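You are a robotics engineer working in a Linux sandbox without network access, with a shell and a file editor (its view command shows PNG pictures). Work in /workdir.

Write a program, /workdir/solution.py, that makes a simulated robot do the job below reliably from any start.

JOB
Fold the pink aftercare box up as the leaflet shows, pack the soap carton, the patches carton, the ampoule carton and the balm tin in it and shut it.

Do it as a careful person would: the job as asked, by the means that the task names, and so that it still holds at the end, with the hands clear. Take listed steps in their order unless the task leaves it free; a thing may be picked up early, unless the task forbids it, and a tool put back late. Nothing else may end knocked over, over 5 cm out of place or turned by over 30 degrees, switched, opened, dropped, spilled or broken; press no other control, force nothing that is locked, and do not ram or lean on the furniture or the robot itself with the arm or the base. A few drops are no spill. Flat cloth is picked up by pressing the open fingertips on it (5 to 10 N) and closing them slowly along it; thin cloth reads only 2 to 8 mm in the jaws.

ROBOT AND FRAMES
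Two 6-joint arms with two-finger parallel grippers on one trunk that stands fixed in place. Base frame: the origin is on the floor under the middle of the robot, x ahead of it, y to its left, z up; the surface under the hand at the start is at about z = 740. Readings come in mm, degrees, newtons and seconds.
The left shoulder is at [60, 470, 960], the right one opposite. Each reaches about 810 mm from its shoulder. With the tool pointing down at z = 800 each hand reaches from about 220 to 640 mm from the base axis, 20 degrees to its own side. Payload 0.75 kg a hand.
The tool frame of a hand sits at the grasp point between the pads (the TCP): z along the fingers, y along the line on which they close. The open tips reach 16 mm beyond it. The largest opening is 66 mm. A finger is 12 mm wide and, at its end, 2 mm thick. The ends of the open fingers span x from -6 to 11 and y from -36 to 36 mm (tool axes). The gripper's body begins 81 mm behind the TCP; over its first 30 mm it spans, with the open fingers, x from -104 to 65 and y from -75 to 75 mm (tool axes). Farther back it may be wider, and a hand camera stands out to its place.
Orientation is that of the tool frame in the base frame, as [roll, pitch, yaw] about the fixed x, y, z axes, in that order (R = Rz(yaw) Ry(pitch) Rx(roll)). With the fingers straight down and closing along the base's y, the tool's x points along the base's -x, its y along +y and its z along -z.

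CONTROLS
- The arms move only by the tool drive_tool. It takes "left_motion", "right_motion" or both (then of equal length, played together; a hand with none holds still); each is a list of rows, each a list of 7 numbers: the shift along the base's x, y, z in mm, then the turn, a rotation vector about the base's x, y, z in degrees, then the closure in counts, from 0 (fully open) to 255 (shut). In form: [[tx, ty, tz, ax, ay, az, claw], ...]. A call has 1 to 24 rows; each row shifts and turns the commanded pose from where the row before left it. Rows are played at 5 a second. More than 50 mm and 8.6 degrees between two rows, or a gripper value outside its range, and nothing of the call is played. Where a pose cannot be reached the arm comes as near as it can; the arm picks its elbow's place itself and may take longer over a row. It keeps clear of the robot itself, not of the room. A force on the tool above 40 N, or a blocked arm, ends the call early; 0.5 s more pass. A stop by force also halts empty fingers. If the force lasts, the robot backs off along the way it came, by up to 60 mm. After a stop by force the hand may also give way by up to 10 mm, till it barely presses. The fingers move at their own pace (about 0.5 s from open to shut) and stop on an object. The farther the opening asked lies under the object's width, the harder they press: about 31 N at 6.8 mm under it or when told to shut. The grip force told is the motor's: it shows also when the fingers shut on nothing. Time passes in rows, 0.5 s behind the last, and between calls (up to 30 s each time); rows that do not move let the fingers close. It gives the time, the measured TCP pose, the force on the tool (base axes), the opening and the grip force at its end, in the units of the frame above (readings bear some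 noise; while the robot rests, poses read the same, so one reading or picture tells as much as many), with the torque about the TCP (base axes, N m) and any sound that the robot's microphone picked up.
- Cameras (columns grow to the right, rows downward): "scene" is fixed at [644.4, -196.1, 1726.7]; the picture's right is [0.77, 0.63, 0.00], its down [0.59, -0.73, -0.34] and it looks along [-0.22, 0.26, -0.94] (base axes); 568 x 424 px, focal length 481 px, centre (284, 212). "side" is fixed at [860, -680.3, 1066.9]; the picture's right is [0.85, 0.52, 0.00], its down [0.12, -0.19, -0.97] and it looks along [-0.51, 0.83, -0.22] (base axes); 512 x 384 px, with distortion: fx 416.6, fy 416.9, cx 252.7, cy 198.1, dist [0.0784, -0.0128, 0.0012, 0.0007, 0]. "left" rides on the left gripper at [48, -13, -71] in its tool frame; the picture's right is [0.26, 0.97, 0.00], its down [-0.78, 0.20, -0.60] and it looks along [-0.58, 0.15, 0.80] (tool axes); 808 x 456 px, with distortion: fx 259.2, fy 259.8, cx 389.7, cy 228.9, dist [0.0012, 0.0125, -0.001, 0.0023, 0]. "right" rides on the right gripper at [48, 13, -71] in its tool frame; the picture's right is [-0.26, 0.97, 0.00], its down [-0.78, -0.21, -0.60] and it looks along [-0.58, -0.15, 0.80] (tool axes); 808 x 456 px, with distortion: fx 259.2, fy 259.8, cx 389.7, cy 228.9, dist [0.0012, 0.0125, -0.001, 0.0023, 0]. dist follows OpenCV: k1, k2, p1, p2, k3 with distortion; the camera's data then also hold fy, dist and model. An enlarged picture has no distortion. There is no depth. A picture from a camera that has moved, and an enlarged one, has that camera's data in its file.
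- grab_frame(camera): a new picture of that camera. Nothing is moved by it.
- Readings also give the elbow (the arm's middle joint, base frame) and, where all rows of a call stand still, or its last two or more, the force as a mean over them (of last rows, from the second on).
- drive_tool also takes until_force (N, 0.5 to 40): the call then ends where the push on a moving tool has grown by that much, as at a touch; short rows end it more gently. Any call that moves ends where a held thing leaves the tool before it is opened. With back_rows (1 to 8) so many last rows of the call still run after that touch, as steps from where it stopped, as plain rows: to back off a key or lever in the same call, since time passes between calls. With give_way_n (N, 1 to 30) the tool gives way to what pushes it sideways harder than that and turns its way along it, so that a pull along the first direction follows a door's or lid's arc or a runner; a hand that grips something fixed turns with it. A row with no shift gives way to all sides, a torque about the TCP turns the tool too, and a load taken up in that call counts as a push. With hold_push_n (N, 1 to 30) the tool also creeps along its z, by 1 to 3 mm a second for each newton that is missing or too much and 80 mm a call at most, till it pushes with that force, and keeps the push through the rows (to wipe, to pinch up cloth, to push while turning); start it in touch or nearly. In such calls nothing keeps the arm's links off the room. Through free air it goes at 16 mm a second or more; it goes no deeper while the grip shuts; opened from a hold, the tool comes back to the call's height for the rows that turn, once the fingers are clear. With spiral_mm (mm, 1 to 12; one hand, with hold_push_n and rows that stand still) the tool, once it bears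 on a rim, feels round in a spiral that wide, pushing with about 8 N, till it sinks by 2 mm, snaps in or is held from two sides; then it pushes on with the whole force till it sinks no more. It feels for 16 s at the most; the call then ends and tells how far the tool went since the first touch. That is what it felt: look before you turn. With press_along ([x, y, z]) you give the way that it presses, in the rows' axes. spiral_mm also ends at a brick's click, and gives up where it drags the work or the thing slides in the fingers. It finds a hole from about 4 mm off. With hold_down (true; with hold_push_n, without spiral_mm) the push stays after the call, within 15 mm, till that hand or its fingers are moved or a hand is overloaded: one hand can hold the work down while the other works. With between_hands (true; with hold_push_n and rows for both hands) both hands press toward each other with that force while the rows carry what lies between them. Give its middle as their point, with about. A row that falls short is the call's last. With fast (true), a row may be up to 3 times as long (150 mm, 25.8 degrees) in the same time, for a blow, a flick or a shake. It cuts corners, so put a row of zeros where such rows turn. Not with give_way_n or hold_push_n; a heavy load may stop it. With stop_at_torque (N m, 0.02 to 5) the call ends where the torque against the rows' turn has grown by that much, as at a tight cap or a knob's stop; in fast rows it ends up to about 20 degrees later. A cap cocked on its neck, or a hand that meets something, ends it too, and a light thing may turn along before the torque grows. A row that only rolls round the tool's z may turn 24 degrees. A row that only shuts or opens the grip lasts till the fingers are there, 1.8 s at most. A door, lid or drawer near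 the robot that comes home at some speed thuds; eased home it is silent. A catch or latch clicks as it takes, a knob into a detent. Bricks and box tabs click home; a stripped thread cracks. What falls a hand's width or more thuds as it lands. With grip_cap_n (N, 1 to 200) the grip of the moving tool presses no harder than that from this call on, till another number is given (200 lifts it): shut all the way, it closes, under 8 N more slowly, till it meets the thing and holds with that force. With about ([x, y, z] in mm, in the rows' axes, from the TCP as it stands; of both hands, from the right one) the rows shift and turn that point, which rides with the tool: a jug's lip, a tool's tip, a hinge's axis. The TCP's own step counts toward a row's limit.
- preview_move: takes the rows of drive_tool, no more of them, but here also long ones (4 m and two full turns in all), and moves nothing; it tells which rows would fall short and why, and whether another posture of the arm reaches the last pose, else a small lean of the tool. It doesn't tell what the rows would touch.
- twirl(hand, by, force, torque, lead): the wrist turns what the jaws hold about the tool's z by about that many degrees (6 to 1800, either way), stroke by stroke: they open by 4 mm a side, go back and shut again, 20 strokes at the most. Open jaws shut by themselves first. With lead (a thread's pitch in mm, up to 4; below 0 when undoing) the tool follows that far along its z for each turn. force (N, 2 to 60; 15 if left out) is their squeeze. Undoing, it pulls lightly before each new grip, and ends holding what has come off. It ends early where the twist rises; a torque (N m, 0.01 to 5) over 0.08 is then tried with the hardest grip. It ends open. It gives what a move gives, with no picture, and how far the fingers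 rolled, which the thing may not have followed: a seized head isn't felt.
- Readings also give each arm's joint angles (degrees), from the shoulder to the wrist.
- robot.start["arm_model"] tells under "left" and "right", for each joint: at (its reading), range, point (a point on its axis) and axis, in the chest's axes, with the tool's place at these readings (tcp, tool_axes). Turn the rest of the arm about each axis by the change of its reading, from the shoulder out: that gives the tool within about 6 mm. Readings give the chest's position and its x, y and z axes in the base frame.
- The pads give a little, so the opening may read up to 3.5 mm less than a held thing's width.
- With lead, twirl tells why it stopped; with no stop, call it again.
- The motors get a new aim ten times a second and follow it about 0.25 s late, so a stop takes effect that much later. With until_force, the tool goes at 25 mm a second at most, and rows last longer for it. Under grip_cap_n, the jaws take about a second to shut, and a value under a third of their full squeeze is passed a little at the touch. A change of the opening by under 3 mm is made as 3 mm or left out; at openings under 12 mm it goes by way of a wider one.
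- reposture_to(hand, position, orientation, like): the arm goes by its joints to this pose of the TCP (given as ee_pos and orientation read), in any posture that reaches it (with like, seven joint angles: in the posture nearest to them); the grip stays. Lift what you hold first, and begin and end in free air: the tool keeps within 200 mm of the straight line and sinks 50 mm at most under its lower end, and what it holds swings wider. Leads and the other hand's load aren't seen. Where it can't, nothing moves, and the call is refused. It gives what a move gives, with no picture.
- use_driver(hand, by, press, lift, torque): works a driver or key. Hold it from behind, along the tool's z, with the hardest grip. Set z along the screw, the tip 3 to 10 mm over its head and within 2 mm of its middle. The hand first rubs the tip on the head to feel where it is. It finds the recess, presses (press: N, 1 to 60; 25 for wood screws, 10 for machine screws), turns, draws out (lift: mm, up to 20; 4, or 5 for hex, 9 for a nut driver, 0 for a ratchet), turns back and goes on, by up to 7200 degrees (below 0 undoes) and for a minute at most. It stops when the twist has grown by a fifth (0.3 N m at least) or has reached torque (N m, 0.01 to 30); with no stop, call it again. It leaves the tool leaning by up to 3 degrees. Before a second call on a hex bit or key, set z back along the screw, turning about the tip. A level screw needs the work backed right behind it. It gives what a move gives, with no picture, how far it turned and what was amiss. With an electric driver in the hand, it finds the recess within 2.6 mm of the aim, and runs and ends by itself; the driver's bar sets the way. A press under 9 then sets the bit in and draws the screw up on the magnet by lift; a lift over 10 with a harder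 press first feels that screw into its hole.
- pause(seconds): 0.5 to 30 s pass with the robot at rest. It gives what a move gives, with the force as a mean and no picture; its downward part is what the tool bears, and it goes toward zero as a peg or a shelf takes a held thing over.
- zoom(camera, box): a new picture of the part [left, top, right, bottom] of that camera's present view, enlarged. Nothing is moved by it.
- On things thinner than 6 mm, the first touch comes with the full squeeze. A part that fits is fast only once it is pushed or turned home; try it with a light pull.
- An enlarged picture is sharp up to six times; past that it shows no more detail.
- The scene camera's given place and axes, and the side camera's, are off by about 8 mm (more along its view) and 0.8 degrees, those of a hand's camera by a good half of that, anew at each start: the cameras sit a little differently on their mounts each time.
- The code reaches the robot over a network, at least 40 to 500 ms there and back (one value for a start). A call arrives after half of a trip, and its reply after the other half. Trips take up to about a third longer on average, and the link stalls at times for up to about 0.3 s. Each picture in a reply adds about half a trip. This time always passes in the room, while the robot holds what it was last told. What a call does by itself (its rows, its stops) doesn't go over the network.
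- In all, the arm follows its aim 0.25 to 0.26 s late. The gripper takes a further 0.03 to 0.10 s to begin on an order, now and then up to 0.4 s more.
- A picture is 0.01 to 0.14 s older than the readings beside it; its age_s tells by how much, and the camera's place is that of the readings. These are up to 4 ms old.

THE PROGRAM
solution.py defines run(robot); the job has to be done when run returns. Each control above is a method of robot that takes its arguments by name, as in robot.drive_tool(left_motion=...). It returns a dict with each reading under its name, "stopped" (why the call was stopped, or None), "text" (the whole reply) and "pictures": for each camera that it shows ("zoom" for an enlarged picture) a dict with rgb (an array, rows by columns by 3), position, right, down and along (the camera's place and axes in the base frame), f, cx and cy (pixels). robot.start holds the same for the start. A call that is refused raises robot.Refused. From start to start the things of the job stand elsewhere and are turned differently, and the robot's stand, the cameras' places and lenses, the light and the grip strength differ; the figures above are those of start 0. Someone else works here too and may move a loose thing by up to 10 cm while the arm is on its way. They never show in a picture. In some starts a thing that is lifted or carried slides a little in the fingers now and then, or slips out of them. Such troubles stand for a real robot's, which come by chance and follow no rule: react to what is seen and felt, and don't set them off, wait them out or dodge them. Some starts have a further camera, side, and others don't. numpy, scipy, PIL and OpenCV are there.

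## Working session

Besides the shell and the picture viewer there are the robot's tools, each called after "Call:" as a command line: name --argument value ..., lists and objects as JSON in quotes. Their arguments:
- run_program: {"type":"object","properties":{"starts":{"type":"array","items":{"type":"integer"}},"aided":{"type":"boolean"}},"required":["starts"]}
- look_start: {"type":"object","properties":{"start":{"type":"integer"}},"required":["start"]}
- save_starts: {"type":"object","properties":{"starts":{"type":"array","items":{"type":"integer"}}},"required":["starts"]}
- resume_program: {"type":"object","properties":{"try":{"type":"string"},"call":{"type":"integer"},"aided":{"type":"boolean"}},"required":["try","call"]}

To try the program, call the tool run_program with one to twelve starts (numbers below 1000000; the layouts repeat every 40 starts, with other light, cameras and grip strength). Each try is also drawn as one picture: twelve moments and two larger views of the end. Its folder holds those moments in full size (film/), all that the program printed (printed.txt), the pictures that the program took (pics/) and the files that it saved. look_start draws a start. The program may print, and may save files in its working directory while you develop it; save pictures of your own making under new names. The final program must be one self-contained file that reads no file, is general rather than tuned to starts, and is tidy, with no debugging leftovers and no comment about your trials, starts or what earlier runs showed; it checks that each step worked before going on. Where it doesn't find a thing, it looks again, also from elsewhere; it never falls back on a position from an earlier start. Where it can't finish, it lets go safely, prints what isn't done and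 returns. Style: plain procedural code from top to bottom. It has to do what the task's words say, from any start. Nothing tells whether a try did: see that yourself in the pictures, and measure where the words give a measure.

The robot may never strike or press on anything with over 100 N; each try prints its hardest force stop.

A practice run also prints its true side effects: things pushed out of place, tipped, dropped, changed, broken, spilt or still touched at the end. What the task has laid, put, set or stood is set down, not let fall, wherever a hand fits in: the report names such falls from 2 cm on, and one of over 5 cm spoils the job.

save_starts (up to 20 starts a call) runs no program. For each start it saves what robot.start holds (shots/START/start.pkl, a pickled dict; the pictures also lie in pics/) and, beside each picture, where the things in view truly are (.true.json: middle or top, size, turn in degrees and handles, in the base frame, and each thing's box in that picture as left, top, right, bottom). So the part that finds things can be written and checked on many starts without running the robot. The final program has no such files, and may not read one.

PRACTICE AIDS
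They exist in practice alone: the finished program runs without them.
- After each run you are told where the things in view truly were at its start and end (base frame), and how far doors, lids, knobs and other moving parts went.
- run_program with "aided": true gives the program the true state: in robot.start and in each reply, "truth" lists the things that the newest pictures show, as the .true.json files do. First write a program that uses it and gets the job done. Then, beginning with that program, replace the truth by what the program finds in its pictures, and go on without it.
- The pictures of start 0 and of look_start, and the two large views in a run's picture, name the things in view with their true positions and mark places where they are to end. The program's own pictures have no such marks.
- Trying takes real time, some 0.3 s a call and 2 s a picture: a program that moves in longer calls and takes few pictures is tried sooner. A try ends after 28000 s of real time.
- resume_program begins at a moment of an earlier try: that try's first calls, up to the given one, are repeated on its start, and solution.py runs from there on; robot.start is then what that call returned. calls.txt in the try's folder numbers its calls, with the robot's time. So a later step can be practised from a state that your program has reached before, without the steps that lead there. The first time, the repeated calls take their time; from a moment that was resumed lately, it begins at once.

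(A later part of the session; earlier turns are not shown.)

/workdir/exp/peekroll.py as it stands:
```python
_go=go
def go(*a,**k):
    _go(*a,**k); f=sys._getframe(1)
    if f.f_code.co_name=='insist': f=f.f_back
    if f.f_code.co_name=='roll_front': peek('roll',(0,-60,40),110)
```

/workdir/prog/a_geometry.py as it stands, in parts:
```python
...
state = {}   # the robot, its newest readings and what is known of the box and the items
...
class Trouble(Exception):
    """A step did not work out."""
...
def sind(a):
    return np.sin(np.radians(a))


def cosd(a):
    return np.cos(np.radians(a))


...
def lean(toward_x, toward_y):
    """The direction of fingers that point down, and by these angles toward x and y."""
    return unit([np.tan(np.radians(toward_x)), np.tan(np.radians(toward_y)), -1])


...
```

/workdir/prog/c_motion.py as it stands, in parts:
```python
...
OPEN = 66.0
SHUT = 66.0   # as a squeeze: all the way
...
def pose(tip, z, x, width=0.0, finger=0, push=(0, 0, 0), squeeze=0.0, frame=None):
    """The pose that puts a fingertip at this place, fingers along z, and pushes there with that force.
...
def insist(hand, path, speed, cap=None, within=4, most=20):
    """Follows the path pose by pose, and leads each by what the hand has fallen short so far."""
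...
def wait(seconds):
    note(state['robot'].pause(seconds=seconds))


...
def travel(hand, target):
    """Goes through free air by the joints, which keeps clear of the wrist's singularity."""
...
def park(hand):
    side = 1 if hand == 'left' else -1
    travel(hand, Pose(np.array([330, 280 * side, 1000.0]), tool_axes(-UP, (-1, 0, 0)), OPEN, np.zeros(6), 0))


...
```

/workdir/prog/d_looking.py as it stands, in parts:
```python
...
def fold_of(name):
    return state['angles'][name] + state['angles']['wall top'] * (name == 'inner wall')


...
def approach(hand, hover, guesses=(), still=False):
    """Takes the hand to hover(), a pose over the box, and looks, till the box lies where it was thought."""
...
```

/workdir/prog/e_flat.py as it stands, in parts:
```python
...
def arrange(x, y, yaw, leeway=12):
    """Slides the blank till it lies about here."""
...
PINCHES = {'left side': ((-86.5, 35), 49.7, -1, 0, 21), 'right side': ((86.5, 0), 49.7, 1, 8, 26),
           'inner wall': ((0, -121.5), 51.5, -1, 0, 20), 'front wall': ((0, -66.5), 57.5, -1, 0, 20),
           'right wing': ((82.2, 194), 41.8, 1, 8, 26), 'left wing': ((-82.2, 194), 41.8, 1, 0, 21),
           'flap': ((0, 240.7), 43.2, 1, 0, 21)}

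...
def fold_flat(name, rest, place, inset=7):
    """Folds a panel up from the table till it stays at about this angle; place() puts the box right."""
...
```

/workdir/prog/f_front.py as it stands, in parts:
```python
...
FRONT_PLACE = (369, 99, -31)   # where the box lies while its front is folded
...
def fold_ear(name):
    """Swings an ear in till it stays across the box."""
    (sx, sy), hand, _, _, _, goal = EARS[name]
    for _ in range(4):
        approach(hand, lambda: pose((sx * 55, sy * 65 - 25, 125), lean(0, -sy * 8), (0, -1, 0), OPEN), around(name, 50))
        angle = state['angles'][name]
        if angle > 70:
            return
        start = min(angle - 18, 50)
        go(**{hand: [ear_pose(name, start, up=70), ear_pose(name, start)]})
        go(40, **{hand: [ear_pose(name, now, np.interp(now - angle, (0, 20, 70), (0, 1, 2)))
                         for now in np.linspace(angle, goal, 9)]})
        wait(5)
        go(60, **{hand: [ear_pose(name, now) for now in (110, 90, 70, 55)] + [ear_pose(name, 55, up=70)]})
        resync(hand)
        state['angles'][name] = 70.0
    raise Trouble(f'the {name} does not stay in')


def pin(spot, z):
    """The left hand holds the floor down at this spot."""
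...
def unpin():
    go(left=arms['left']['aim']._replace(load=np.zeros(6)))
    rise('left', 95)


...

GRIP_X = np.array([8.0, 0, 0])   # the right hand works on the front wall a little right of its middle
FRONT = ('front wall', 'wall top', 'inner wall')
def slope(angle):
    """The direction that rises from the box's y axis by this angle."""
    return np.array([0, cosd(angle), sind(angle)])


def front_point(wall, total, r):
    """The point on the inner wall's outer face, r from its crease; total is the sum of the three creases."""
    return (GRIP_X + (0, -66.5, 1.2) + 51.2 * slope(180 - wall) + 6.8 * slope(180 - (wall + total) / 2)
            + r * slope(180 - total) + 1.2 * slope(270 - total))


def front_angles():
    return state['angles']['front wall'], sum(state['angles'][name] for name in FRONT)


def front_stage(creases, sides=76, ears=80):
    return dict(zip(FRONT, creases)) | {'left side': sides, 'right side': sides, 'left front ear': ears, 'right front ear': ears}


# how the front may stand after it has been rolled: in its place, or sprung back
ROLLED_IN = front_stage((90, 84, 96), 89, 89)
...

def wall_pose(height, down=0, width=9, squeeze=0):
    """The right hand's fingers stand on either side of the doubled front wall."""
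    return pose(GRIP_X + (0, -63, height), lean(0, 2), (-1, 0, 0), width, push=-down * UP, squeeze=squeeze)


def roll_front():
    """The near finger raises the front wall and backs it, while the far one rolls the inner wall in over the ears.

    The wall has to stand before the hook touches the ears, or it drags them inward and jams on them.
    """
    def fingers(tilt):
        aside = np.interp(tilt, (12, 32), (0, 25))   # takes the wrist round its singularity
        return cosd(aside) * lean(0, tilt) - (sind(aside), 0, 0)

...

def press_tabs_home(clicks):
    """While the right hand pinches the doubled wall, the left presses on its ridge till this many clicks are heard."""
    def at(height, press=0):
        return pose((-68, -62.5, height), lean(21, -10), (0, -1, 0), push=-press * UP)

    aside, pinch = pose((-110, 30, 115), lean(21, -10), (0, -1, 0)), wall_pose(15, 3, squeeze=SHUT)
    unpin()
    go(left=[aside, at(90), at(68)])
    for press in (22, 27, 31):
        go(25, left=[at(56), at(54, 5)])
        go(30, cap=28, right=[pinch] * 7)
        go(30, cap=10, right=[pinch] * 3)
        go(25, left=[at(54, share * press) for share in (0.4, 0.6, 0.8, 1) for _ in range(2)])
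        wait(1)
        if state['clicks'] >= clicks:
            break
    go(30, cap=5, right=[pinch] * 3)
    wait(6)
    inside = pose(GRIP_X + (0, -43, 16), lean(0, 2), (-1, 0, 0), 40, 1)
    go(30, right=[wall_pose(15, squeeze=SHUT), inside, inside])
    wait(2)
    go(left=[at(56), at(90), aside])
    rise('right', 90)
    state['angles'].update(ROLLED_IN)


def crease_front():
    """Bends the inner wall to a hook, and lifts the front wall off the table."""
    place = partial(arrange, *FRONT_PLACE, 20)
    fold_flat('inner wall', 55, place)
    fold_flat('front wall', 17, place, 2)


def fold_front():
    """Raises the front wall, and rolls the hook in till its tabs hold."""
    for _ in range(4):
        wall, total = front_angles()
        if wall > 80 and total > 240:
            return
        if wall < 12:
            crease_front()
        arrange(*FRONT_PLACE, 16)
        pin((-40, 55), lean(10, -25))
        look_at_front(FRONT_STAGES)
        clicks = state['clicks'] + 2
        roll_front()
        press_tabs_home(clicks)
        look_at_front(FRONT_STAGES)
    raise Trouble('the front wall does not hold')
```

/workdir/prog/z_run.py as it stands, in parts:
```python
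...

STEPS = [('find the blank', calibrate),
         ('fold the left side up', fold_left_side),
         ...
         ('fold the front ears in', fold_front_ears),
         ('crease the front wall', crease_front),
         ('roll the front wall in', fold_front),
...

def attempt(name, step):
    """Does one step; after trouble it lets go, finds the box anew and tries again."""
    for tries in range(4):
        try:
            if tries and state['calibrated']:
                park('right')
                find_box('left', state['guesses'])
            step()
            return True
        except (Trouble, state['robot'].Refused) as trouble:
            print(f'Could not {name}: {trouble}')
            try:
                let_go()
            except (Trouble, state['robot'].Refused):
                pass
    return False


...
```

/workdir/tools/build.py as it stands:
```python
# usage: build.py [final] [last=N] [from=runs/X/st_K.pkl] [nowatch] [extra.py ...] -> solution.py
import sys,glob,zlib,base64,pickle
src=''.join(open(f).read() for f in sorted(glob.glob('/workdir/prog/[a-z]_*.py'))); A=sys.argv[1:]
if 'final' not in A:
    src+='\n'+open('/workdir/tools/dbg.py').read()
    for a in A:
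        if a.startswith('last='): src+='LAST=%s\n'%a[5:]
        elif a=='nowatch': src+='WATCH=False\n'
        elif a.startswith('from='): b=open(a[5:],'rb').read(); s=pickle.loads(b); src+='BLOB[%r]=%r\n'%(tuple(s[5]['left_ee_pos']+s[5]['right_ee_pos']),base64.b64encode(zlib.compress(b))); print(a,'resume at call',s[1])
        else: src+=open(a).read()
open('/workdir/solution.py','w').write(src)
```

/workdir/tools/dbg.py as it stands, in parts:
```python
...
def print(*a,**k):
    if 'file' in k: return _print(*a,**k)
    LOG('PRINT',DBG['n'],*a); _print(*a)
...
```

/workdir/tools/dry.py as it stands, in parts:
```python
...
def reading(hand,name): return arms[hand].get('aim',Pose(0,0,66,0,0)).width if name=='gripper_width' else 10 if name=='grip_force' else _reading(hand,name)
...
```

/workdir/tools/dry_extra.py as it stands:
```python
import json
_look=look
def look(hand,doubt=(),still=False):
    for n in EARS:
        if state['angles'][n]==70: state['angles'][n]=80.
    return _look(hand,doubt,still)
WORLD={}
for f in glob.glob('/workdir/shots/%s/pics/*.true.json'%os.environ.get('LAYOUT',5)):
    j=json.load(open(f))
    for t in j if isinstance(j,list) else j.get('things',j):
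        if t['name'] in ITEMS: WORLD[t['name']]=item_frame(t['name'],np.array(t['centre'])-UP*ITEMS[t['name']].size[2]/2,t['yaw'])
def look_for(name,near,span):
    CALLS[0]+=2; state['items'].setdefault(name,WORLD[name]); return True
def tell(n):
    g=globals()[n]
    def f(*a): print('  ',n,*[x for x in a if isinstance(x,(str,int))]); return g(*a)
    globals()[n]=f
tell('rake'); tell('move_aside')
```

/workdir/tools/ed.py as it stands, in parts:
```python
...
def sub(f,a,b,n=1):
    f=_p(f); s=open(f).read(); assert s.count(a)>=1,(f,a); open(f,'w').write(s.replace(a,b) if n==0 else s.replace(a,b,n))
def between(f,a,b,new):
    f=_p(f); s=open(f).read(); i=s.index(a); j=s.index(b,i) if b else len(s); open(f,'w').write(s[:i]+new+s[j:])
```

```bash
cd /workdir; cut -c1-165 runs/063_start12/log.txt | head -60; echo ...; awk '/STEP 5/{f=1} f' runs/063_start12/log.txt | cut -c1-165 | head -40
```

```text
STEP 4 crease the front wall call 278 t 544
 look 281 fold_flat l   96/0.99/0.8 [375.0, 99.0, -32.0] err [3.0, -6.0, -1.0] nudge 0.2 wt=-1(0) iw=-1(-0)
   catch_edge 289 inner wall 7 -> False 
 look 292 fold_flat l   97/0.99/1.2 [375.0, 100.0, -31.0] err [4.0, -6.0, -1.0] nudge 0.2 wt=3(3) iw=-0(-1)
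   ~ catch_edge 300 iw14 wt40 rfe80 lfe80 rs72 ls72 [371.0, 106.0, -30.0, 0.0]
   catch_edge 302 inner wall 7 -> True 
 look 305 fold_flat l   91/0.98/0.8 [376.0, 103.0, -31.0] err [3.0, -4.0, -1.0] nudge 0.2 wt=22(18) iw=1(-1)
   ~ bend_panel 313 iw10 wt50 lfe80 rfe79 ls72 rs72 [375.0, 111.0, -31.0, 0.0]
   bend_panel 318 inner wall 10.7 94.7 ->  
 look 321 fold_flat l   97/0.99/1.1 [381.0, 109.0, -31.0] err [3.0, -3.0, -1.0] nudge 0.3 wt=17(25) iw=12(-0)
   ~ bend_panel 329 iw11 wt60 lfe80 rfe79 ls72 rs72 [379.0, 114.0, -30.0, 0.0]
   bend_panel 331 inner wall 13.0 94.7 ->  
 look 334 fold_flat l   98/0.98/1.0 [387.0, 113.0, -31.0] err [4.0, -5.0, -1.0] nudge 0.2 wt=22(32) iw=3(1)
   ~ bend_panel 342 iw10 wt93 rfe79 lfe80 rs72 ls72 [383.0, 118.0, -30.0, 0.0]
   bend_panel 344 inner wall 11.4 94.7 ->  
 look 349 slide_blank l   105/1.00/1.2 [386.0, 114.0, -31.0] err [2.0, -5.0, -1.0] nudge 0.0 
   slide_blank 354 ->  
 look 357 arrange l   103/1.00/1.4 [369.0, 98.0, -31.0] err [2.0, -5.0, -1.0] nudge 0.0 
 look 361 fold_flat l   91/0.98/1.5 [371.0, 98.0, -31.0] err [4.0, -5.0, -1.0] nudge 0.2 wt=46(53) iw=7(1)
 look 364 fold_flat l   97/0.96/0.8 [370.0, 97.0, -31.0] err [3.0, -6.0, -1.0] nudge 0.1 fw=-2(0) wt=46(53) iw=7(1)
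   catch_edge 372 front wall 2 -> False 
 look 375 fold_flat l   91/0.92/0.9 [364.0, 94.0, -32.0] err [4.0, -8.0, -1.0] nudge 0.2 fw=-7(0) wt=46(16) iw=7(-0)
   catch_edge 383 front wall 2 -> False 
 look 386 fold_flat l   92/0.91/0.9 [356.0, 90.0, -33.0] err [4.0, -8.0, -1.0] nudge 0.1 fw=-7(0) wt=46(15) iw=7(-0)
   catch_edge 394 front wall 2 -> False 
 look 397 fold_flat l   91/0.91/0.9 [349.0, 88.0, -33.0] err [4.0, -7.0, -0.0] nudge 0.1 fw=-7(0) wt=46(15) iw=7(-0)
   catch_edge 405 front wall 2 -> False 
 look 409 slide_blank l   103/1.00/1.2 [338.0, 89.0, -35.0] err [1.0, -4.0, -1.0] nudge 0.0 
   slide_blank 414 ->  
 look 417 arrange l   109/1.00/1.2 [367.0, 105.0, -33.0] err [3.0, -6.0, -0.0] nudge 0.0 wt=46(15)
 look 421 fold_flat l   107/0.96/0.9 [368.0, 104.0, -33.0] err [4.0, -7.0, -0.0] nudge 0.0 fw=-4(0) wt=47(15) iw=8(-0)
   catch_edge 429 front wall 2 -> False 
 look 432 fold_flat l   92/0.92/0.9 [361.0, 101.0, -34.0] err [4.0, -7.0, -0.0] nudge 0.1 fw=-7(0) wt=47(14) iw=8(-0)
   catch_edge 440 front wall 2 -> False 
 look 443 fold_flat l   92/0.92/0.9 [352.0, 97.0, -35.0] err [3.0, -8.0, -0.0] nudge 0.1 fw=-7(0) wt=47(14) iw=8(-0)
   catch_edge 451 front wall 2 -> False 
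 look 454 fold_flat l   93/0.93/0.9 [345.0, 94.0, -36.0] err [4.0, -7.0, -0.0] nudge 0.1 fw=-7(0) wt=47(14) iw=8(-0)
   catch_edge 462 front wall 2 -> False 
 look 466 slide_blank l   105/1.00/1.1 [335.0, 95.0, -38.0] err [2.0, -5.0, -1.0] nudge 0.0 
   slide_blank 471 ->  
 look 474 arrange l   110/1.00/1.1 [361.0, 105.0, -34.0] err [1.0, -4.0, -0.0] nudge 0.0 wt=47(14)
 look 478 fold_flat l   100/0.92/0.9 [363.0, 102.0, -34.0] err [3.0, -7.0, -0.0] nudge 0.0 fw=-5(0) wt=47(14) iw=8(-0)
   catch_edge 486 front wall 2 -> False 
 look 489 fold_flat l   94/0.93/0.9 [355.0, 98.0, -35.0] err [3.0, -8.0, -0.0] nudge 0.1 fw=-7(0) wt=47(14) iw=9(-0)
   catch_edge 497 front wall 2 -> False 
 look 500 fold_flat l   92/0.91/0.9 [347.0, 94.0, -36.0] err [4.0, -8.0, -1.0] nudge 0.1 fw=-7(0) wt=48(14) iw=9(-0)
   catch_edge 508 front wall 2 -> False 
 look 512 slide_blank l   107/1.00/1.1 [337.0, 97.0, -37.0] err [1.0, -4.0, -1.0] nudge 0.0 
   slide_blank 517 ->  
 look 520 arrange l   110/1.00/1.2 [366.0, 107.0, -33.0] err [2.0, -4.0, -0.0] nudge 0.0 wt=48(14)
 look 524 fold_flat l   103/0.93/0.9 [367.0, 105.0, -33.0] err [3.0, -6.0, -0.0] nudge 0.0 fw=-4(0) wt=48(14) iw=9(-0)
   catch_edge 532 front wall 2 -> False 
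PRINT 532 Could not crease the front wall: the front wall does not stay up
 look 540 find_box l   257/1.00/0.5 [360.0, 105.0, -35.0] err [2.0, -4.0, -1.0] nudge 0.1 fw=2(0)
 look 543 fold_flat l   90/0.98/1.0 [361.0, 104.0, -35.0] err [3.0, -5.0, -1.0] nudge 0.1 wt=13(14) iw=-1(-0)
   ~ bend_panel 551 iw5 wt50 lfe79 rfe79 ls72 rs72 [359.0, 111.0, -34.0, 0.0]
   bend_panel 553 inner wall 7.8 90.1 ->  
 look 556 fold_flat l   92/0.99/0.9 [363.0, 106.0, -35.0] err [4.0, -5.0, -1.0] nudge 0.2 wt=17(25) iw=2(0)
   ~ bend_panel 565 iw7 wt62 lfe79 rfe79 ls72 rs72 [361.0, 114.0, -34.0, 0.0]
   bend_panel 567 inner wall 9.5 93.4 ->  
...
STEP 5 roll the front wall in call 660 t 1268
 look 664 slide_blank l   107/1.00/1.1 [345.0, 112.0, -38.0] err [1.0, -4.0, -0.0] nudge 0.0 
   slide_blank 669 ->  
 look 672 arrange l   108/1.00/1.1 [360.0, 105.0, -35.0] err [1.0, -5.0, -1.0] nudge 0.0 fw=30(0) wt=32(15)
 look 675 slide_blank l   106/1.00/1.1 [360.0, 105.0, -35.0] err [1.0, -5.0, -1.0] nudge 0.0 fw=30(0) wt=32(15)
   slide_blank 680 ->  
 look 683 arrange l   108/1.00/1.1 [365.0, 103.0, -34.0] err [2.0, -5.0, -1.0] nudge 0.0 fw=30(0) wt=32(15)
 look 687 pin l   158/0.99/0.8 [364.0, 101.0, -34.0] err [1.0, -7.0, -1.0] nudge 0.1 fw=30(0)
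 look 692 fold_front r FAILED wide 52/0.42/2.0 [364.0, 101.0, -34.0] err [0.0, -6.0, -1.0] nudge 0.0 ls=76(71) rs=81(nan) lfe=80(79) rfe=80(79) fw=26(nan) wt=52(15) 
 look 697 find_box r   133/0.73/1.7 [369.0, 103.0, -33.0] err [5.0, -4.0, -0.0] nudge 0.2 ls=73(71) rs=72(72) lfe=80(79) rfe=78(79) fw=24(nan) wt=55(nan) iw=50(-0)
 look 701 fold_front r   71/0.88/1.6 [366.0, 103.0, -34.0] err [2.0, -4.0, -1.0] nudge 0.0 ls=76(71) rs=70(nan) lfe=80(79) rfe=80(79) fw=18(nan) wt=45(15) iw=30(-0)
   ~ roll 703 wt15 ls71 rfe79 lfe79 [364.0, 107.0, -33.0, 0.0]
   ~ roll 705 rfe79 ls71 lfe79 wt14 rs72 [364.0, 107.0, -33.0, 0.0]
   ~ roll 707 rfe79 ls71 wt14 lfe79 rs72 [364.0, 107.0, -33.0, 0.0]
   ~ roll 709 rfe79 ls71 lfe79 wt14 rs72 [364.0, 107.0, -33.0, 0.0]
   ~ roll 711 rfe79 ls71 wt14 lfe79 rs72 [364.0, 107.0, -33.0, 0.0]
   ~ roll 713 rfe79 ls71 lfe79 wt14 rs72 [364.0, 107.0, -33.0, 0.0]
   ~ roll 715 rfe79 ls71 lfe79 wt14 rs72 [364.0, 107.0, -33.0, 0.0]
   ~ roll 717 rfe79 ls71 lfe79 wt14 rs72 [364.0, 107.0, -33.0, 0.0]
   ~ roll 719 rfe79 ls71 lfe79 wt14 rs72 [364.0, 107.0, -33.0, 0.0]
   ~ roll 721 rfe79 ls71 lfe79 wt14 rs72 [364.0, 107.0, -33.0, 0.0]
   ~ roll 723 rfe79 lfe79 ls71 wt14 rs72 [364.0, 107.0, -33.0, 0.0]
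   ~ roll 725 rfe79 wt14 lfe79 ls71 rs72 [364.0, 107.0, -33.0, 0.0]
   ~ roll 727 rfe79 wt14 lfe79 ls71 rs72 [364.0, 107.0, -33.0, 0.0]
   ~ roll 729 wt14 rfe79 ls71 lfe79 rs72 [364.0, 107.0, -33.0, 0.0]
   roll_front 729 ->  
   ~ press_tabs_home 750 lfe79 ls50 rfe79 wt14 rs72 [360.0, 109.0, -35.0, 0.0]
   ~ press_tabs_home 753 lfe79 ls50 rfe79 wt14 rs72 [360.0, 109.0, -35.0, 0.0]
  TEXT 754 ['left hand out of reach, approached as far as the arm can: row 18 (row 18: the arm would meet the other arm; short by 17.0 mm and 0']
   press_tabs_home 755 2 ->  
 look 758 fold_front r FAILED wide 51/0.41/1.8 [366.0, 103.0, -34.0] err [6.0, -6.0, 1.0] nudge 0.0 ls=76(61) rs=82(72) lfe=80(79) rfe=80(79) fw=27(0) wt=52(14) iw=6
 look 763 find_box r   188/0.77/1.3 [362.0, 106.0, -35.0] err [2.0, -3.0, -0.0] nudge 0.1 ls=63(61) rs=71(72) lfe=79(79) rfe=78(79) fw=22(0) wt=50(14) iw=5(-1)
 look 767 fold_front r FAILED wide 48/0.38/2.0 [362.0, 106.0, -35.0] err [2.0, -3.0, -0.0] nudge 0.0 ls=76(61) rs=82(72) lfe=80(79) rfe=80(79) fw=25(0) wt=52(14) iw=
 look 772 find_box r   205/0.82/1.1 [363.0, 105.0, -35.0] err [3.0, -4.0, -0.0] nudge 0.3 ls=57(61) rs=72(72) lfe=79(79) rfe=79(79) fw=6(0) wt=50(14) iw=5(-1)
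 look 776 fold_front r   118/0.94/1.1 [361.0, 103.0, -35.0] err [1.0, -6.0, -0.0] nudge 0.0 ls=57(61) rs=73(72) lfe=81(79) rfe=79(79) fw=-6(0) wt=36(14) iw=-6(-1)
  TEXT 777 ['left hand out of reach, approached as far as the arm can: row 6 (row 6: the arm would meet the other arm; short by 7.0 mm and 3.0 ']
 look 779 fold_flat l   173/0.87/0.6 [364.0, 103.0, -36.0] err [4.0, -6.0, -1.0] nudge 0.6 ls=60(68) wt=15(14) iw=3(-1)
  TEXT 780 ['left hand out of reach, approached as far as the arm can: row 1 (row 1: the arm would meet the other arm; short by 17.0 mm and 2.0']
  TEXT 781 ['left hand out of reach, approached as far as the arm can: row 1 (row 1: the arm would meet the other arm; short by 3.0 mm and 0.0 ']
   ~ bend_panel 787 lfe78 rfe79 ls68 wt14 rs72 [360.0, 109.0, -35.0, 0.0]
```

```bash
cd /workdir
python - <<'E'
exec(open('/workdir/tools/ed.py').read())
sub('e_flat.py',"""           'inner wall': ((0, -121.5), 51.5, -1, 0, 20), 'front wall': ((0, -66.5), 57.5, -1, 0, 20),
           'right wing': ((82.2, 194), 41.8, 1, 8, 26), 'left wing': ((-82.2, 194), 41.8, 1, 0, 21),
           'flap': ((0, 240.7), 43.2, 1, 0, 21)}""","""           'inner wall': ((0, -121.5), 51.5, -1, 0, 20), 'flap': ((0, 240.7), 43.2, 1, 0, 21),
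           'right wing': ((82.2, 194), 41.8, 1, 8, 26), 'left wing': ((-82.2, 194), 41.8, 1, 0, 21)}""")
sub('f_front.py','GRIP_X = np.array([8.0, 0, 0])','GRIP_X = np.array([15.0, 0, 0])')
sub('f_front.py','start = min(angle - 18, 50)','start = min(angle - 15, 50)')
between('f_front.py','# how the front may stand','def wall_pose(','''# how the front may stand before it is rolled in, or after it has sprung back
ROLLED_IN = front_stage((90, 84, 96), 89, 89)
FRONT_STAGES = [front_stage((wall, top, inner)) for wall in (0, 14, 27, 40, 52)
                for top, inner in ((14, 1), (32, 3), (52, 4), (45, 30), (55, 50))] + [
    front_stage((65, 55, 65)), front_stage((78, 75, 90), 85, 85), ROLLED_IN]


def look_at_front():
    approach('right', lambda: pose((15, -115, 135), lean(0, 12), (-1, 0, 0), OPEN), FRONT_STAGES)
    return front_angles()


''')
between('f_front.py','def roll_front(','def press_tabs_home(','''def slanting_pose(tip, tilt, width, finger, push=(0, 0, 0), back=0):
    """The right hand's fingers point toward the lid, and a little to the left, which avoids the wrist's singularity."""
    aside = np.interp(tilt, (12, 32), (0, 25))
    z = cosd(aside) * lean(0, tilt) - (sind(aside), 0, 0)
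    return pose(tip - back * z, z, (-1, 0, 0), width, finger, push)


def wall_point(wall, r):
    return GRIP_X + (0, -66.5, 1.2) + r * slope(180 - wall)


def lift_front():
    """The near finger gets under the hook, close to its crease, and lifts the front wall off the table."""
    def at(wall, off=0, back=0, push=0):
        tip = wall_point(wall, 51.2) + 10 * slope(180 - wall - hook) + 1.2 * slope(270 - wall - hook) - (0, off, 0)
        return slanting_pose(tip, 50, OPEN, -1, push * slope(60 - wall), back)

    hook = fold_of('inner wall')
    travel('right', at(0, 8, 130))
    go(right=at(0, 8, 30))
    go(40, right=[at(0, 8), at(0)] + [at(wall, push=2) for wall in (8, 18, 30, 42, 54)])
    wait(3)
    go(60, right=[at(40), at(28, 4), at(20, 12, 10)])
    state['angles']['front wall'] = 28.0


def roll_front():
    """The near finger raises the front wall and backs it, while the far one rolls the inner wall in over the ears.

    The wall has to stand before the hook touches the ears, or the hook drags them inward and jams on them.
    """
    def raising(wall, width=OPEN, back=0):
        push = np.interp(wall, (25, 90), (0, 4)) * (back == 0)
        return slanting_pose(wall_point(wall, 45) + 1.2 * slope(270 - wall), 57, width, -1, push * slope(90 - wall), back)

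    def rolling(total, wall=86):
        tilt = np.interp(total, (140, 160, 180, 200, 225, 255), (48, 33, 19, 11, 6, 2))
        tip = front_point(wall, total, np.interp(total, (140, 200), (39, 36))) + slope(270 - total)
        width = ((tip - wall_point(wall, 0)) @ slope(90 - wall) + 1.2) / cosd(90 - wall - tilt)
        return slanting_pose(tip, tilt, width, 1, (0, 2, -2))

    if front_angles()[0] < 20:
        lift_front()
    else:
        travel('right', raising(front_angles()[0] - 10, back=130))
    start = front_angles()[0] - 10
    go(right=raising(start, back=22))
    go(50, right=[raising(wall) for wall in np.linspace(start, 85, 8)])
    go(35, cap=12, right=[raising(85, 50)] * 3)
    if reading('right', 'gripper_width') > 56:
        raise Trouble('the far finger has caught on the edge of the inner wall')
    insist('right', [rolling(total) for total in (145, 162, 180, 195, 210, 225, 240, 255)], 35, within=3)
    go(30, cap=10, right=[wall_pose(15, 3, squeeze=SHUT)] * 8)
    if not 4 < reading('right', 'gripper_width') < 22:
        raise Trouble('the doubled wall is not in the hand')


''')
sub('f_front.py','pose((-68, -62.5, height)','pose((-72, -62.5, height)')
between('f_front.py','def crease_front(','    raise Trouble(\'the front wall does not hold\')','''def crease_front():
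    """Bends the inner wall to a hook."""
    park('right')
    fold_flat('inner wall', 55, lambda: arrange(*FRONT_PLACE, 20))


def fold_front():
    """Raises the front wall, and rolls the hook in till its tabs hold."""
    for _ in range(4):
        wall, total = front_angles()
        if wall > 80 and total > 240:
            return
        if wall < 12 and total - wall < 42:
            crease_front()
        arrange(*FRONT_PLACE, 16)
        pin((-40, 55), lean(10, -25))
        wall, total = look_at_front()
        if wall < 12 and total - wall < 42:
            unpin()
            continue
        clicks = state['clicks'] + 2
        roll_front()
        press_tabs_home(clicks)
        look_at_front()
''')
sub('z_run.py',"'crease the front wall'","'crease the inner wall'")
sub('exp/peekroll.py',"=='roll_front'"," in('roll_front','lift_front')")
E
sed -i "s/for tries in range(4):/for tries in range(TRIES):/; s/^def attempt(name, step):/def attempt(name, step):/" prog/z_run.py && sed -i "s/^STEPS = \[('find/TRIES = 4\nSTEPS = [('find/" prog/z_run.py && echo "TRIES=2" > exp/two.py
timeout 500 python tools/dry.py 2>&1 | tail -25 | cut -c1-250 | head -3; python tools/build.py from=runs/059_start4/st_4.pkl from=runs/059_start12/st_4.pkl last=5 exp/peekroll.py exp/two.py
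```

```text
fold the front ears in 176 fold_ear<fold_front_ears r plat=2
roll the front wall in 256 press_tabs_home<fold_front l plat=15
fold the back ears in 288 carry<fold_back_ears r lim1=7 | fold_ear<fold_back_ears l hands=17 | let_front_go<fold_back_ears r lim1=7 | let_front_go<fold_back_ears r hands=20 | travel<park<fold_back_ears r hands=17
from=runs/059_start4/st_4.pkl resume at call 251
from=runs/059_start12/st_4.pkl resume at call 278
```

Call:
resume_program --try "059_start12" --call 278 --aided true

```text
start 12: the program ran to its end; ended at 870 s after 198 calls; force stops 0; side effects: none; picture: runs/064_start12/film.png
truly, at the start (base frame, mm): pink aftercare box middle [319.0, 168.0, 741.0], turned -21.0 degrees; soap carton middle [472.0, -82.0, 758.0], turned -58.0 degrees; pink aftercare box inside top [320.0, 170.0, 743.0], turned -21.0 degrees; patches carton middle [619.0, -107.0, 757.0], turned -58.0 degrees; ampoule carton middle [565.0, -23.0, 757.0], turned -58.0 degrees; balm tin middle [526.0, -166.0, 757.0], turned -58.0 degrees; pink aftercare box front wall middle [287.0, 82.0, 741.0], turned to -0.0 degrees (shut 90.0, open 0.0); pink aftercare box wall top middle [276.0, 55.0, 741.0], turned to -0.0 degrees (shut 90.0, open 0.0); pink aftercare box right side middle [424.0, 129.0, 741.0], turned to -0.0 degrees (shut 90.0, open 0.0); pink aftercare box right front ear middle [391.0, 42.0, 741.0], turned to -0.0 degrees (shut 90.0, open 0.0); pink aftercare box inner wall middle [266.0, 28.0, 741.0], turned to -0.0 degrees (shut 90.0, open 0.0); pink aftercare box back wall middle [352.0, 254.0, 741.0], turned to -0.0 degrees (shut 90.0, open 0.0); pink aftercare box left side middle [214.0, 207.0, 741.0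], turned to -0.0 degrees (shut 90.0, open 0.0); pink aftercare box left front ear middle [182.0, 121.0, 741.0], turned to -0.0 degrees (shut 90.0, open 0.0); pink aftercare box right back ear middle [456.0, 214.0, 741.0], turned to 0.0 degrees (shut 90.0, open 0.0); pink aftercare box left back ear middle [246.0, 293.0, 741.0], turned to 0.0 degrees (shut 90.0, open 0.0)
truly, at the end (base frame, mm): pink aftercare box middle [376.0, 118.0, 742.0], turned -28.0 degrees; soap carton middle [472.0, -82.0, 758.0], turned -58.0 degrees; pink aftercare box inside top [376.0, 120.0, 743.0], turned -28.0 degrees; patches carton middle [619.0, -107.0, 757.0], turned -58.0 degrees; ampoule carton middle [565.0, -23.0, 757.0], turned -58.0 degrees; balm tin middle [526.0, -166.0, 757.0], turned -58.0 degrees; pink aftercare box inner wall middle [334.0, 41.0, 812.0], turned to 1.3 degrees (shut 90.0, open 0.0); pink aftercare box wall top middle [330.0, 33.0, 785.0], turned to 54.4 degrees (shut 90.0, open 0.0); pink aftercare box right front ear middle [399.0, 28.0, 773.0], turned to 79.7 degrees (shut 90.0, open 0.0); pink aftercare box front wall middle [336.0, 46.0, 762.0], turned to 52.5 degrees (shut 90.0, open 0.0); pink aftercare box left back ear middle [338.0, 243.0, 766.0], turned to -0.0 degrees (shut 90.0, open 0.0); pink aftercare box left front ear middle [286.0, 89.0, 773.0], turned to 80.1 degrees (shut 90.0, open 0.0); pink aftercare box left side middle [294.0, 162.0, 766.0], turned to 76.4 degrees (shut 90.0, open 0.0); pink aftercare box back wall middle [420.0, 199.0, 742.0], turned to -0.0 degrees (shut 90.0, open 0.0); pink aftercare box right side middle [457.0, 74.0, 766.0], turned to 76.8 degrees (shut 90.0, open 0.0); pink aftercare box lid middle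 [461.0, 276.0, 742.0], turned to -0.0 degrees (shut 90.0, open 0.0)
truly, parts that move: pink aftercare box front wall turns from 90 (shut) to 0 (open) degrees: -0 at the start, -0.1 to 94.1 on the way, 52.5 at the end; pink aftercare box wall top turns from 90 (shut) to 0 (open) degrees: -0 at the start, -0 to 93.8 on the way, 54.4 at the end; pink aftercare box right side turns from 90 (shut) to 0 (open) degrees: -0 at the start, -0 to 91.6 on the way, 76.8 at the end; pink aftercare box right front ear turns from 90 (shut) to 0 (open) degrees: -0 at the start, -0 to 117.1 on the way, 79.7 at the end; pink aftercare box inner wall turns from 90 (shut) to 0 (open) degrees: -0 at the start, -1.1 to 13.9 on the way, 1.3 at the end; pink aftercare box back wall turns from 90 (shut) to 0 (open) degrees: -0 at the start, -0.1 to 1.3 on the way, -0 at the end; pink aftercare box left side turns from 90 (shut) to 0 (open) degrees: -0 at the start, -0 to 91.9 on the way, 76.4 at the end; pink aftercare box left front ear turns from 90 (shut) to 0 (open) degrees: -0 at the start, -0 to 117.8 on the way, 80.1 at the end
Could not roll the front wall in: the right hand meets resistance
Could not roll the front wall in: the right hand meets resistance
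```

```bash
cd /workdir; awk '/STEP 5/{f=1} f' runs/064_start12/log.txt | cut -c1-150 | head -48; grep "roll_front" runs/064_start12/trace.txt | head -16 | cut -c1-120
```

```text
STEP 5 roll the front wall in call 358 t 704
 look 361 pin l   157/0.99/0.8 [370.0, 96.0, -31.0] err [1.0, -8.0, -1.0] nudge 0.0 
 look 366 fold_front r   125/0.96/1.2 [373.0, 100.0, -31.0] err [4.0, -3.0, -1.0] nudge 0.1 ls=76(72) rs=71(nan) lfe=79(80) rfe=80(79) fw=2(nan) wt=41
   ~ roll 369 wt53 rfe79 ls72 lfe80 [369.0, 103.0, -30.0, 0.0]
   ~ roll 371 wt63 fw60 rfe79 ls72 lfe80 rs72 [372.0, 105.0, -29.0, 0.0]
   ~ lift_front 373 wt63 fw60 rfe79 ls72 lfe80 rs72 [372.0, 105.0, -29.0, 0.0]
   ~ roll 375 wt54 fw29 rfe79 ls72 lfe80 [372.0, 105.0, -29.0, 0.0]
   ~ roll 377 wt54 fw29 rfe79 ls72 lfe80 [372.0, 105.0, -29.0, 0.0]
   ~ roll 379 wt48 fw88 rfe100 ls71 lfe100 rs72 [372.0, 105.0, -29.0, 1.0]
   ~ roll 381 wt46 fw91 rfe103 ls72 lfe103 rs72 [372.0, 105.0, -29.0, 0.0]
   ~ roll 383 wt54 fw90 rfe105 ls73 lfe105 rs74 [372.0, 105.0, -29.0, 0.0]
   ~ roll 385 wt59 fw84 rfe98 ls73 lfe98 rs74 [372.0, 105.0, -29.0, 0.0]
   ~ roll 387 wt59 fw83 rfe97 ls73 lfe97 rs74 [372.0, 105.0, -28.0, 0.0]
   ~ roll 389 iw3 wt61 fw88 rfe106 ls75 lfe106 rs76 [372.0, 105.0, -28.0, 0.0]
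   ~ roll 391 iw4 wt68 fw85 rfe104 ls76 lfe105 rs77 [372.0, 105.0, -28.0, 0.0]
   ~ roll 393 iw6 wt72 fw89 rfe114 ls80 lfe114 rs80 [372.0, 105.0, -28.0, 0.0]
   ~ roll 395 wt74 iw6 fw87 rfe111 ls80 lfe111 rs80 [372.0, 105.0, -28.0, 0.0]
   ~ roll 397 wt75 iw6 fw86 rfe110 ls80 lfe111 rs81 [372.0, 105.0, -28.0, 0.0]
   ~ roll 399 wt75 iw6 fw86 rfe110 ls80 lfe111 rs81 [372.0, 105.0, -28.0, 0.0]
   ~ roll 401 wt78 iw8 fw90 rfe117 ls84 lfe118 rs84 [372.0, 105.0, -28.0, 0.0]
   ~ roll 403 wt94 iw9 fw83 rfe108 ls92 lfe109 rs91 [372.0, 105.0, -28.0, 0.0]
   ~ roll 405 wt92 iw13 fw82 rfe94 ls92 lfe108 rs90 [372.0, 105.0, -28.0, 0.0]
PRINT 405 Could not roll the front wall in: the right hand meets resistance
 look 416 find_box l   256/0.98/0.6 [387.0, 134.0, -29.0] err [4.0, -5.0, -1.0] nudge 0.0 ls=76(76) rs=76(77) lfe=80(80) rfe=80(80) fw=51(49) wt=52(54
 look 419 slide_blank l   108/1.00/1.1 [385.0, 135.0, -29.0] err [2.0, -4.0, -1.0] nudge 0.0 
   slide_blank 424 ->  
 look 427 arrange l   109/1.00/1.2 [375.0, 105.0, -31.0] err [2.0, -4.0, -0.0] nudge 0.0 
 look 431 pin l   160/1.00/0.8 [374.0, 102.0, -31.0] err [1.0, -7.0, -0.0] nudge 0.0 
 look 436 fold_front r  direct 183/0.93/1.3 [379.0, 107.0, -31.0] err [5.0, -2.0, -0.0] nudge 0.1 ls=76(76) rs=76(nan) lfe=79(80) rfe=78(80) fw=46(50)
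   ~ roll 439 wt54 rfe80 fw49 ls76 lfe80 rs77 [374.0, 109.0, -31.0, 0.0]
   ~ roll 441 wt46 fw94 rfe107 ls75 lfe107 rs76 [374.0, 109.0, -30.0, 1.0]
   ~ roll 443 wt46 fw94 rfe106 ls75 lfe106 rs76 [377.0, 111.0, -29.0, 0.0]
   ~ roll 445 wt50 fw93 rfe106 ls77 lfe106 rs77 [377.0, 111.0, -29.0, 0.0]
   ~ roll 447 wt58 fw87 rfe99 ls77 lfe99 rs77 [377.0, 111.0, -29.0, 0.0]
   ~ roll 449 wt58 fw86 rfe97 ls77 lfe97 rs77 [377.0, 111.0, -29.0, 0.0]
   ~ roll 451 wt58 fw85 rfe95 ls77 lfe96 rs77 [377.0, 111.0, -29.0, 0.0]
   ~ roll 453 iw3 wt59 fw90 rfe104 ls78 lfe104 rs78 [377.0, 111.0, -29.0, 0.0]
   ~ roll 455 iw4 wt65 fw88 rfe103 ls79 lfe103 rs79 [377.0, 111.0, -29.0, 0.0]
   ~ roll 457 iw5 wt69 fw90 rfe109 ls81 lfe109 rs81 [377.0, 111.0, -29.0, 0.0]
   ~ roll 459 wt74 iw7 fw89 rfe109 ls83 lfe109 rs83 [377.0, 111.0, -29.0, 0.0]
   ~ roll 461 wt78 iw8 fw86 rfe106 ls84 lfe107 rs84 [377.0, 111.0, -29.0, 0.0]
   ~ roll 463 wt79 iw8 fw90 rfe111 ls86 lfe112 rs86 [377.0, 111.0, -29.0, 0.0]
   ~ roll 465 wt92 iw10 fw86 rfe104 ls92 lfe105 rs92 [377.0, 111.0, -29.0, 0.0]
   ~ roll 467 wt91 iw12 fw86 rfe103 ls92 lfe104 rs92 [377.0, 111.0, -29.0, 0.0]
   ~ roll 469 wt91 iw13 fw86 rfe103 ls92 lfe104 rs92 [377.0, 111.0, -29.0, 0.0]
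   ~ roll 471 wt90 iw14 fw86 rfe103 ls92 lfe103 rs92 [377.0, 111.0, -29.0, 0.0]
PRINT 471 Could not roll the front wall in: the right hand meets resistance
GAVE UP
376 roll_front  r [22.6, -106.6, 47.1] off [-1.7, 2.0, -5.2] F [1.0, 2.0, 3.0] w 66.0/66 g 0.1
378 roll_front  r [13.0, -50.4, 71.3] off [-1.9, 3.4, -2.2] F [-1.0, -11.0, 3.0] w 66.0/66 g 0.1
380 roll_front  r [11.6, -53.8, 66.2] off [-3.3, 4.3, -0.6] F [-1.0, -2.0, 2.0] w 50.2/50 g 1.0
382 roll_front  r [12.1, -50.1, 61.8] off [-2.8, 3.9, -3.8] F [-0.0, -7.0, 3.0] w 47.4/48 g 0.5
384 roll_front  r [12.9, -55.4, 62.7] off [-4.0, 1.6, -5.5] F [2.0, 6.0, -3.0] w 47.2/48 g 0.0
386 roll_front  r [13.0, -55.0, 63.4] off [-5.2, 1.0, -6.8] F [-1.0, -2.0, -4.0] w 47.6/48 g 0.9
388 roll_front  r [14.4, -48.1, 64.0] off [-5.2, 4.2, -1.6] F [-1.0, -9.0, 4.0] w 47.2/47 g 0.2
390 roll_front  r [14.8, -50.1, 60.4] off [-5.2, 4.3, -2.0] F [0.0, 3.0, 4.0] w 47.6/47 g 0.9
392 roll_front  r [14.7, -45.3, 56.5] off [-5.2, 8.2, 2.0] F [-1.0, -9.0, 5.0] w 44.6/45 g 0.3
394 roll_front  r [14.7, -47.5, 56.1] off [-5.4, 9.0, 4.6] F [0.0, 10.0, 2.0] w 44.8/45 g 0.7
396 roll_front  r [14.5, -48.0, 55.6] off [-5.7, 9.7, 6.7] F [-1.0, 8.0, 3.0] w 44.8/45 g 1.1
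398 roll_front  r [14.6, -48.1, 55.2] off [-6.0, 10.5, 8.6] F [-1.0, 6.0, 4.0] w 45.0/45 g 1.3
400 roll_front  r [14.7, -44.7, 51.6] off [-6.1, 14.7, 14.6] F [-1.0, -5.0, 10.0] w 43.0/42 g 3.2
402 roll_front  r [14.8, -50.5, 44.3] off [-6.1, 12.3, 12.1] F [-1.0, 7.0, 6.0] w 42.6/42 g 1.4
404 roll_front  r [15.2, -50.1, 44.6] off [-5.7, 12.9, 19.8] F [-0.0, -15.0, 17.0] w 40.2/38 g 7.4
438 roll_front  r [22.5, -98.7, 63.6] off [-1.7, 3.7, -1.8] F [-1.0, -6.0, 2.0] w 66.0/66 g 0.0
```

```bash
cd /workdir
python - <<'E'
import glob,re,os
for d in sorted(glob.glob('/workdir/runs/05[6-9]*')+glob.glob('/workdir/runs/06*')):
    if not os.path.exists(d+'/trace.txt'): continue
    L=open(d+'/log.txt').read().split('\n'); T={int(l.split()[0]):l for l in open(d+'/trace.txt')}
    k=0
    for i,l in enumerate(L):
        m=re.match(r'\s+catch_edge (\d+) inner wall ?(\d*) -> (\w+)',l)
        if m and k<3:
            n=int(m[1]); k+=1; pk=L[i-1] if '~ catch' in L[i-1] else ''
            ws=[(re.search(r'l (\[.*?\])',T[j])[1],re.search(r' w (\S+)',T[j])[1]) for j in range(n-9,n) if j in T and ' catch_edge' in T[j]]
            print(d[-11:],m[2],m[3],re.findall(r'(?:iw|wt)-?\d+',pk),ws[:3])
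E
```

```text
057_start17 8 True ['iw17', 'wt34'] [('[-1.5, -148.1, -0.7]', '62.8/62'), ('[-1.6, -145.4, 1.2]', '57.3/56'), ('[-2.2, -136.6, 21.5]', '51.5/54')]
057_start22 8 False [] [('[-1.6, -149.7, 0.1]', '62.0/62'), ('[-2.3, -147.5, 1.4]', '58.1/56'), ('[-5.5, -130.7, 12.3]', '33.0/54')]
057_start22 8 False [] [('[-0.6, -149.3, 1.0]', '62.4/62'), ('[-0.9, -147.2, 3.0]', '58.4/56'), ('[-4.0, -129.5, 12.3]', '30.4/54')]
057_start22 8 True ['iw39', 'wt17'] [('[-0.1, -150.1, 2.5]', '62.0/62'), ('[-0.7, -146.7, 4.1]', '55.1/56'), ('[-2.5, -138.4, 22.0]', '50.8/54')]
/057_start3 8 False [] [('[-0.3, -149.6, -2.2]', '63.2/62'), ('[-1.0, -147.9, -0.4]', '59.2/56'), ('[-2.8, -129.1, 11.2]', '25.2/54')]
/057_start3 8 True ['iw17', 'wt36'] [('[1.4, -148.8, 0.6]', '63.0/62'), ('[1.2, -145.9, 2.4]', '56.8/56'), ('[-0.1, -138.0, 22.3]', '52.2/54')]
/057_start6 8 False [] [('[-2.8, -149.2, 0.6]', '61.8/62'), ('[-2.8, -146.7, 2.3]', '56.7/56'), ('[-7.4, -125.5, 7.7]', '15.4/54')]
/057_start6 8 True ['iw17', 'wt34'] [('[-2.6, -149.6, 1.3]', '62.9/62'), ('[-2.7, -146.2, 2.9]', '56.4/56'), ('[-4.7, -137.6, 22.4]', '51.6/54')]
059_start12 8 True ['iw28', 'wt24'] [('[-2.6, -150.0, 1.4]', '62.6/62'), ('[-2.5, -146.7, 3.2]', '55.8/56'), ('[-4.4, -138.6, 23.0]', '51.2/54')]
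059_start13 8 False ['wt3'] [('[-2.5, -149.1, 0.7]', '62.8/62'), ('[-2.2, -145.8, 2.5]', '56.2/56'), ('[-3.5, -130.1, 16.0]', '36.7/54')]
059_start13 8 True ['iw15', 'wt39'] [('[-2.5, -149.4, 0.9]', '62.0/62'), ('[-2.3, -147.3, 2.5]', '56.2/56'), ('[-4.1, -137.8, 22.6]', '51.5/54')]
/059_start4 8 False ['iw15'] [('[-1.7, -149.1, 1.2]', '61.8/62'), ('[-1.6, -145.3, 2.7]', '53.7/56'), ('[-1.1, -135.2, 22.8]', '50.8/54')]
/059_start4 8 True ['iw64', 'wt6'] [('[-3.1, -148.2, -0.9]', '62.9/62'), ('[-3.0, -142.7, 0.9]', '51.3/56'), ('[-3.3, -134.1, 18.7]', '44.8/54')]
/059_start7 8 True ['iw17', 'wt35'] [('[0.5, -144.7, 0.4]', '61.7/62'), ('[0.3, -143.8, 2.3]', '58.3/56'), ('[-0.6, -135.3, 22.8]', '51.8/54')]
/059_start8 8 True ['iw22', 'wt30'] [('[-1.4, -148.1, 0.0]', '61.9/62'), ('[-1.2, -145.3, 1.8]', '56.7/56'), ('[-1.1, -136.9, 22.0]', '51.8/54')]
/059_start9 8 False [] [('[-3.9, -148.1, -1.0]', '62.3/62'), ('[-4.2, -146.5, 0.8]', '59.7/56'), ('[-6.8, -129.1, 12.8]', '35.0/54')]
/059_start9 8 True ['iw18', 'wt35'] [('[-2.8, -149.6, 0.7]', '62.3/62'), ('[-2.9, -148.4, 2.4]', '56.6/56'), ('[-5.1, -140.5, 21.7]', '51.7/54')]
060_start12 5 True ['iw19', 'wt33'] [('[-1.7, -148.5, 2.1]', '62.4/62'), ('[-1.7, -146.1, 3.5]', '56.4/56'), ('[-3.7, -138.4, 23.8]', '51.6/54')]
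061_start12 5 False ['wt3'] [('[-1.8, -146.9, 2.0]', '62.2/62'), ('[-1.7, -145.1, 3.6]', '58.0/56'), ('[-3.3, -130.8, 17.9]', '38.8/54')]
061_start12 5 True ['iw16', 'wt40'] [('[-0.3, -147.2, 2.7]', '62.6/62'), ('[-0.2, -144.7, 4.4]', '57.4/56'), ('[-1.7, -137.9, 24.6]', '51.6/54')]
062_start12 7 True ['iw15', 'wt35'] [('[-0.6, -147.1, 2.1]', '65.6/64'), ('[-0.8, -143.9, 3.5]', '59.2/58'), ('[-3.0, -137.0, 23.9]', '52.0/56')]
063_start12 7 False [] [('[-0.2, -146.3, 2.2]', '65.6/64'), ('[-0.4, -143.6, 4.0]', '59.6/58'), ('[-2.4, -127.1, 17.0]', '36.4/56')]
063_start12 7 True ['iw14', 'wt40'] [('[-0.8, -144.8, 2.5]', '66.0/64'), ('[-0.7, -143.0, 4.4]', '62.0/58'), ('[-3.0, -137.3, 24.7]', '51.6/56')]
064_start12 7 False [] [('[-2.0, -145.9, 1.8]', '66.0/64'), ('[-1.9, -143.6, 3.6]', '60.8/58'), ('[-3.0, -123.9, 14.2]', '29.2/56')]
064_start12 7 True ['iw14', 'wt39'] [('[-0.1, -145.3, 2.7]', '66.0/64'), ('[-0.4, -142.9, 4.9]', '61.2/58'), ('[-2.3, -137.2, 25.0]', '51.6/56')]
```

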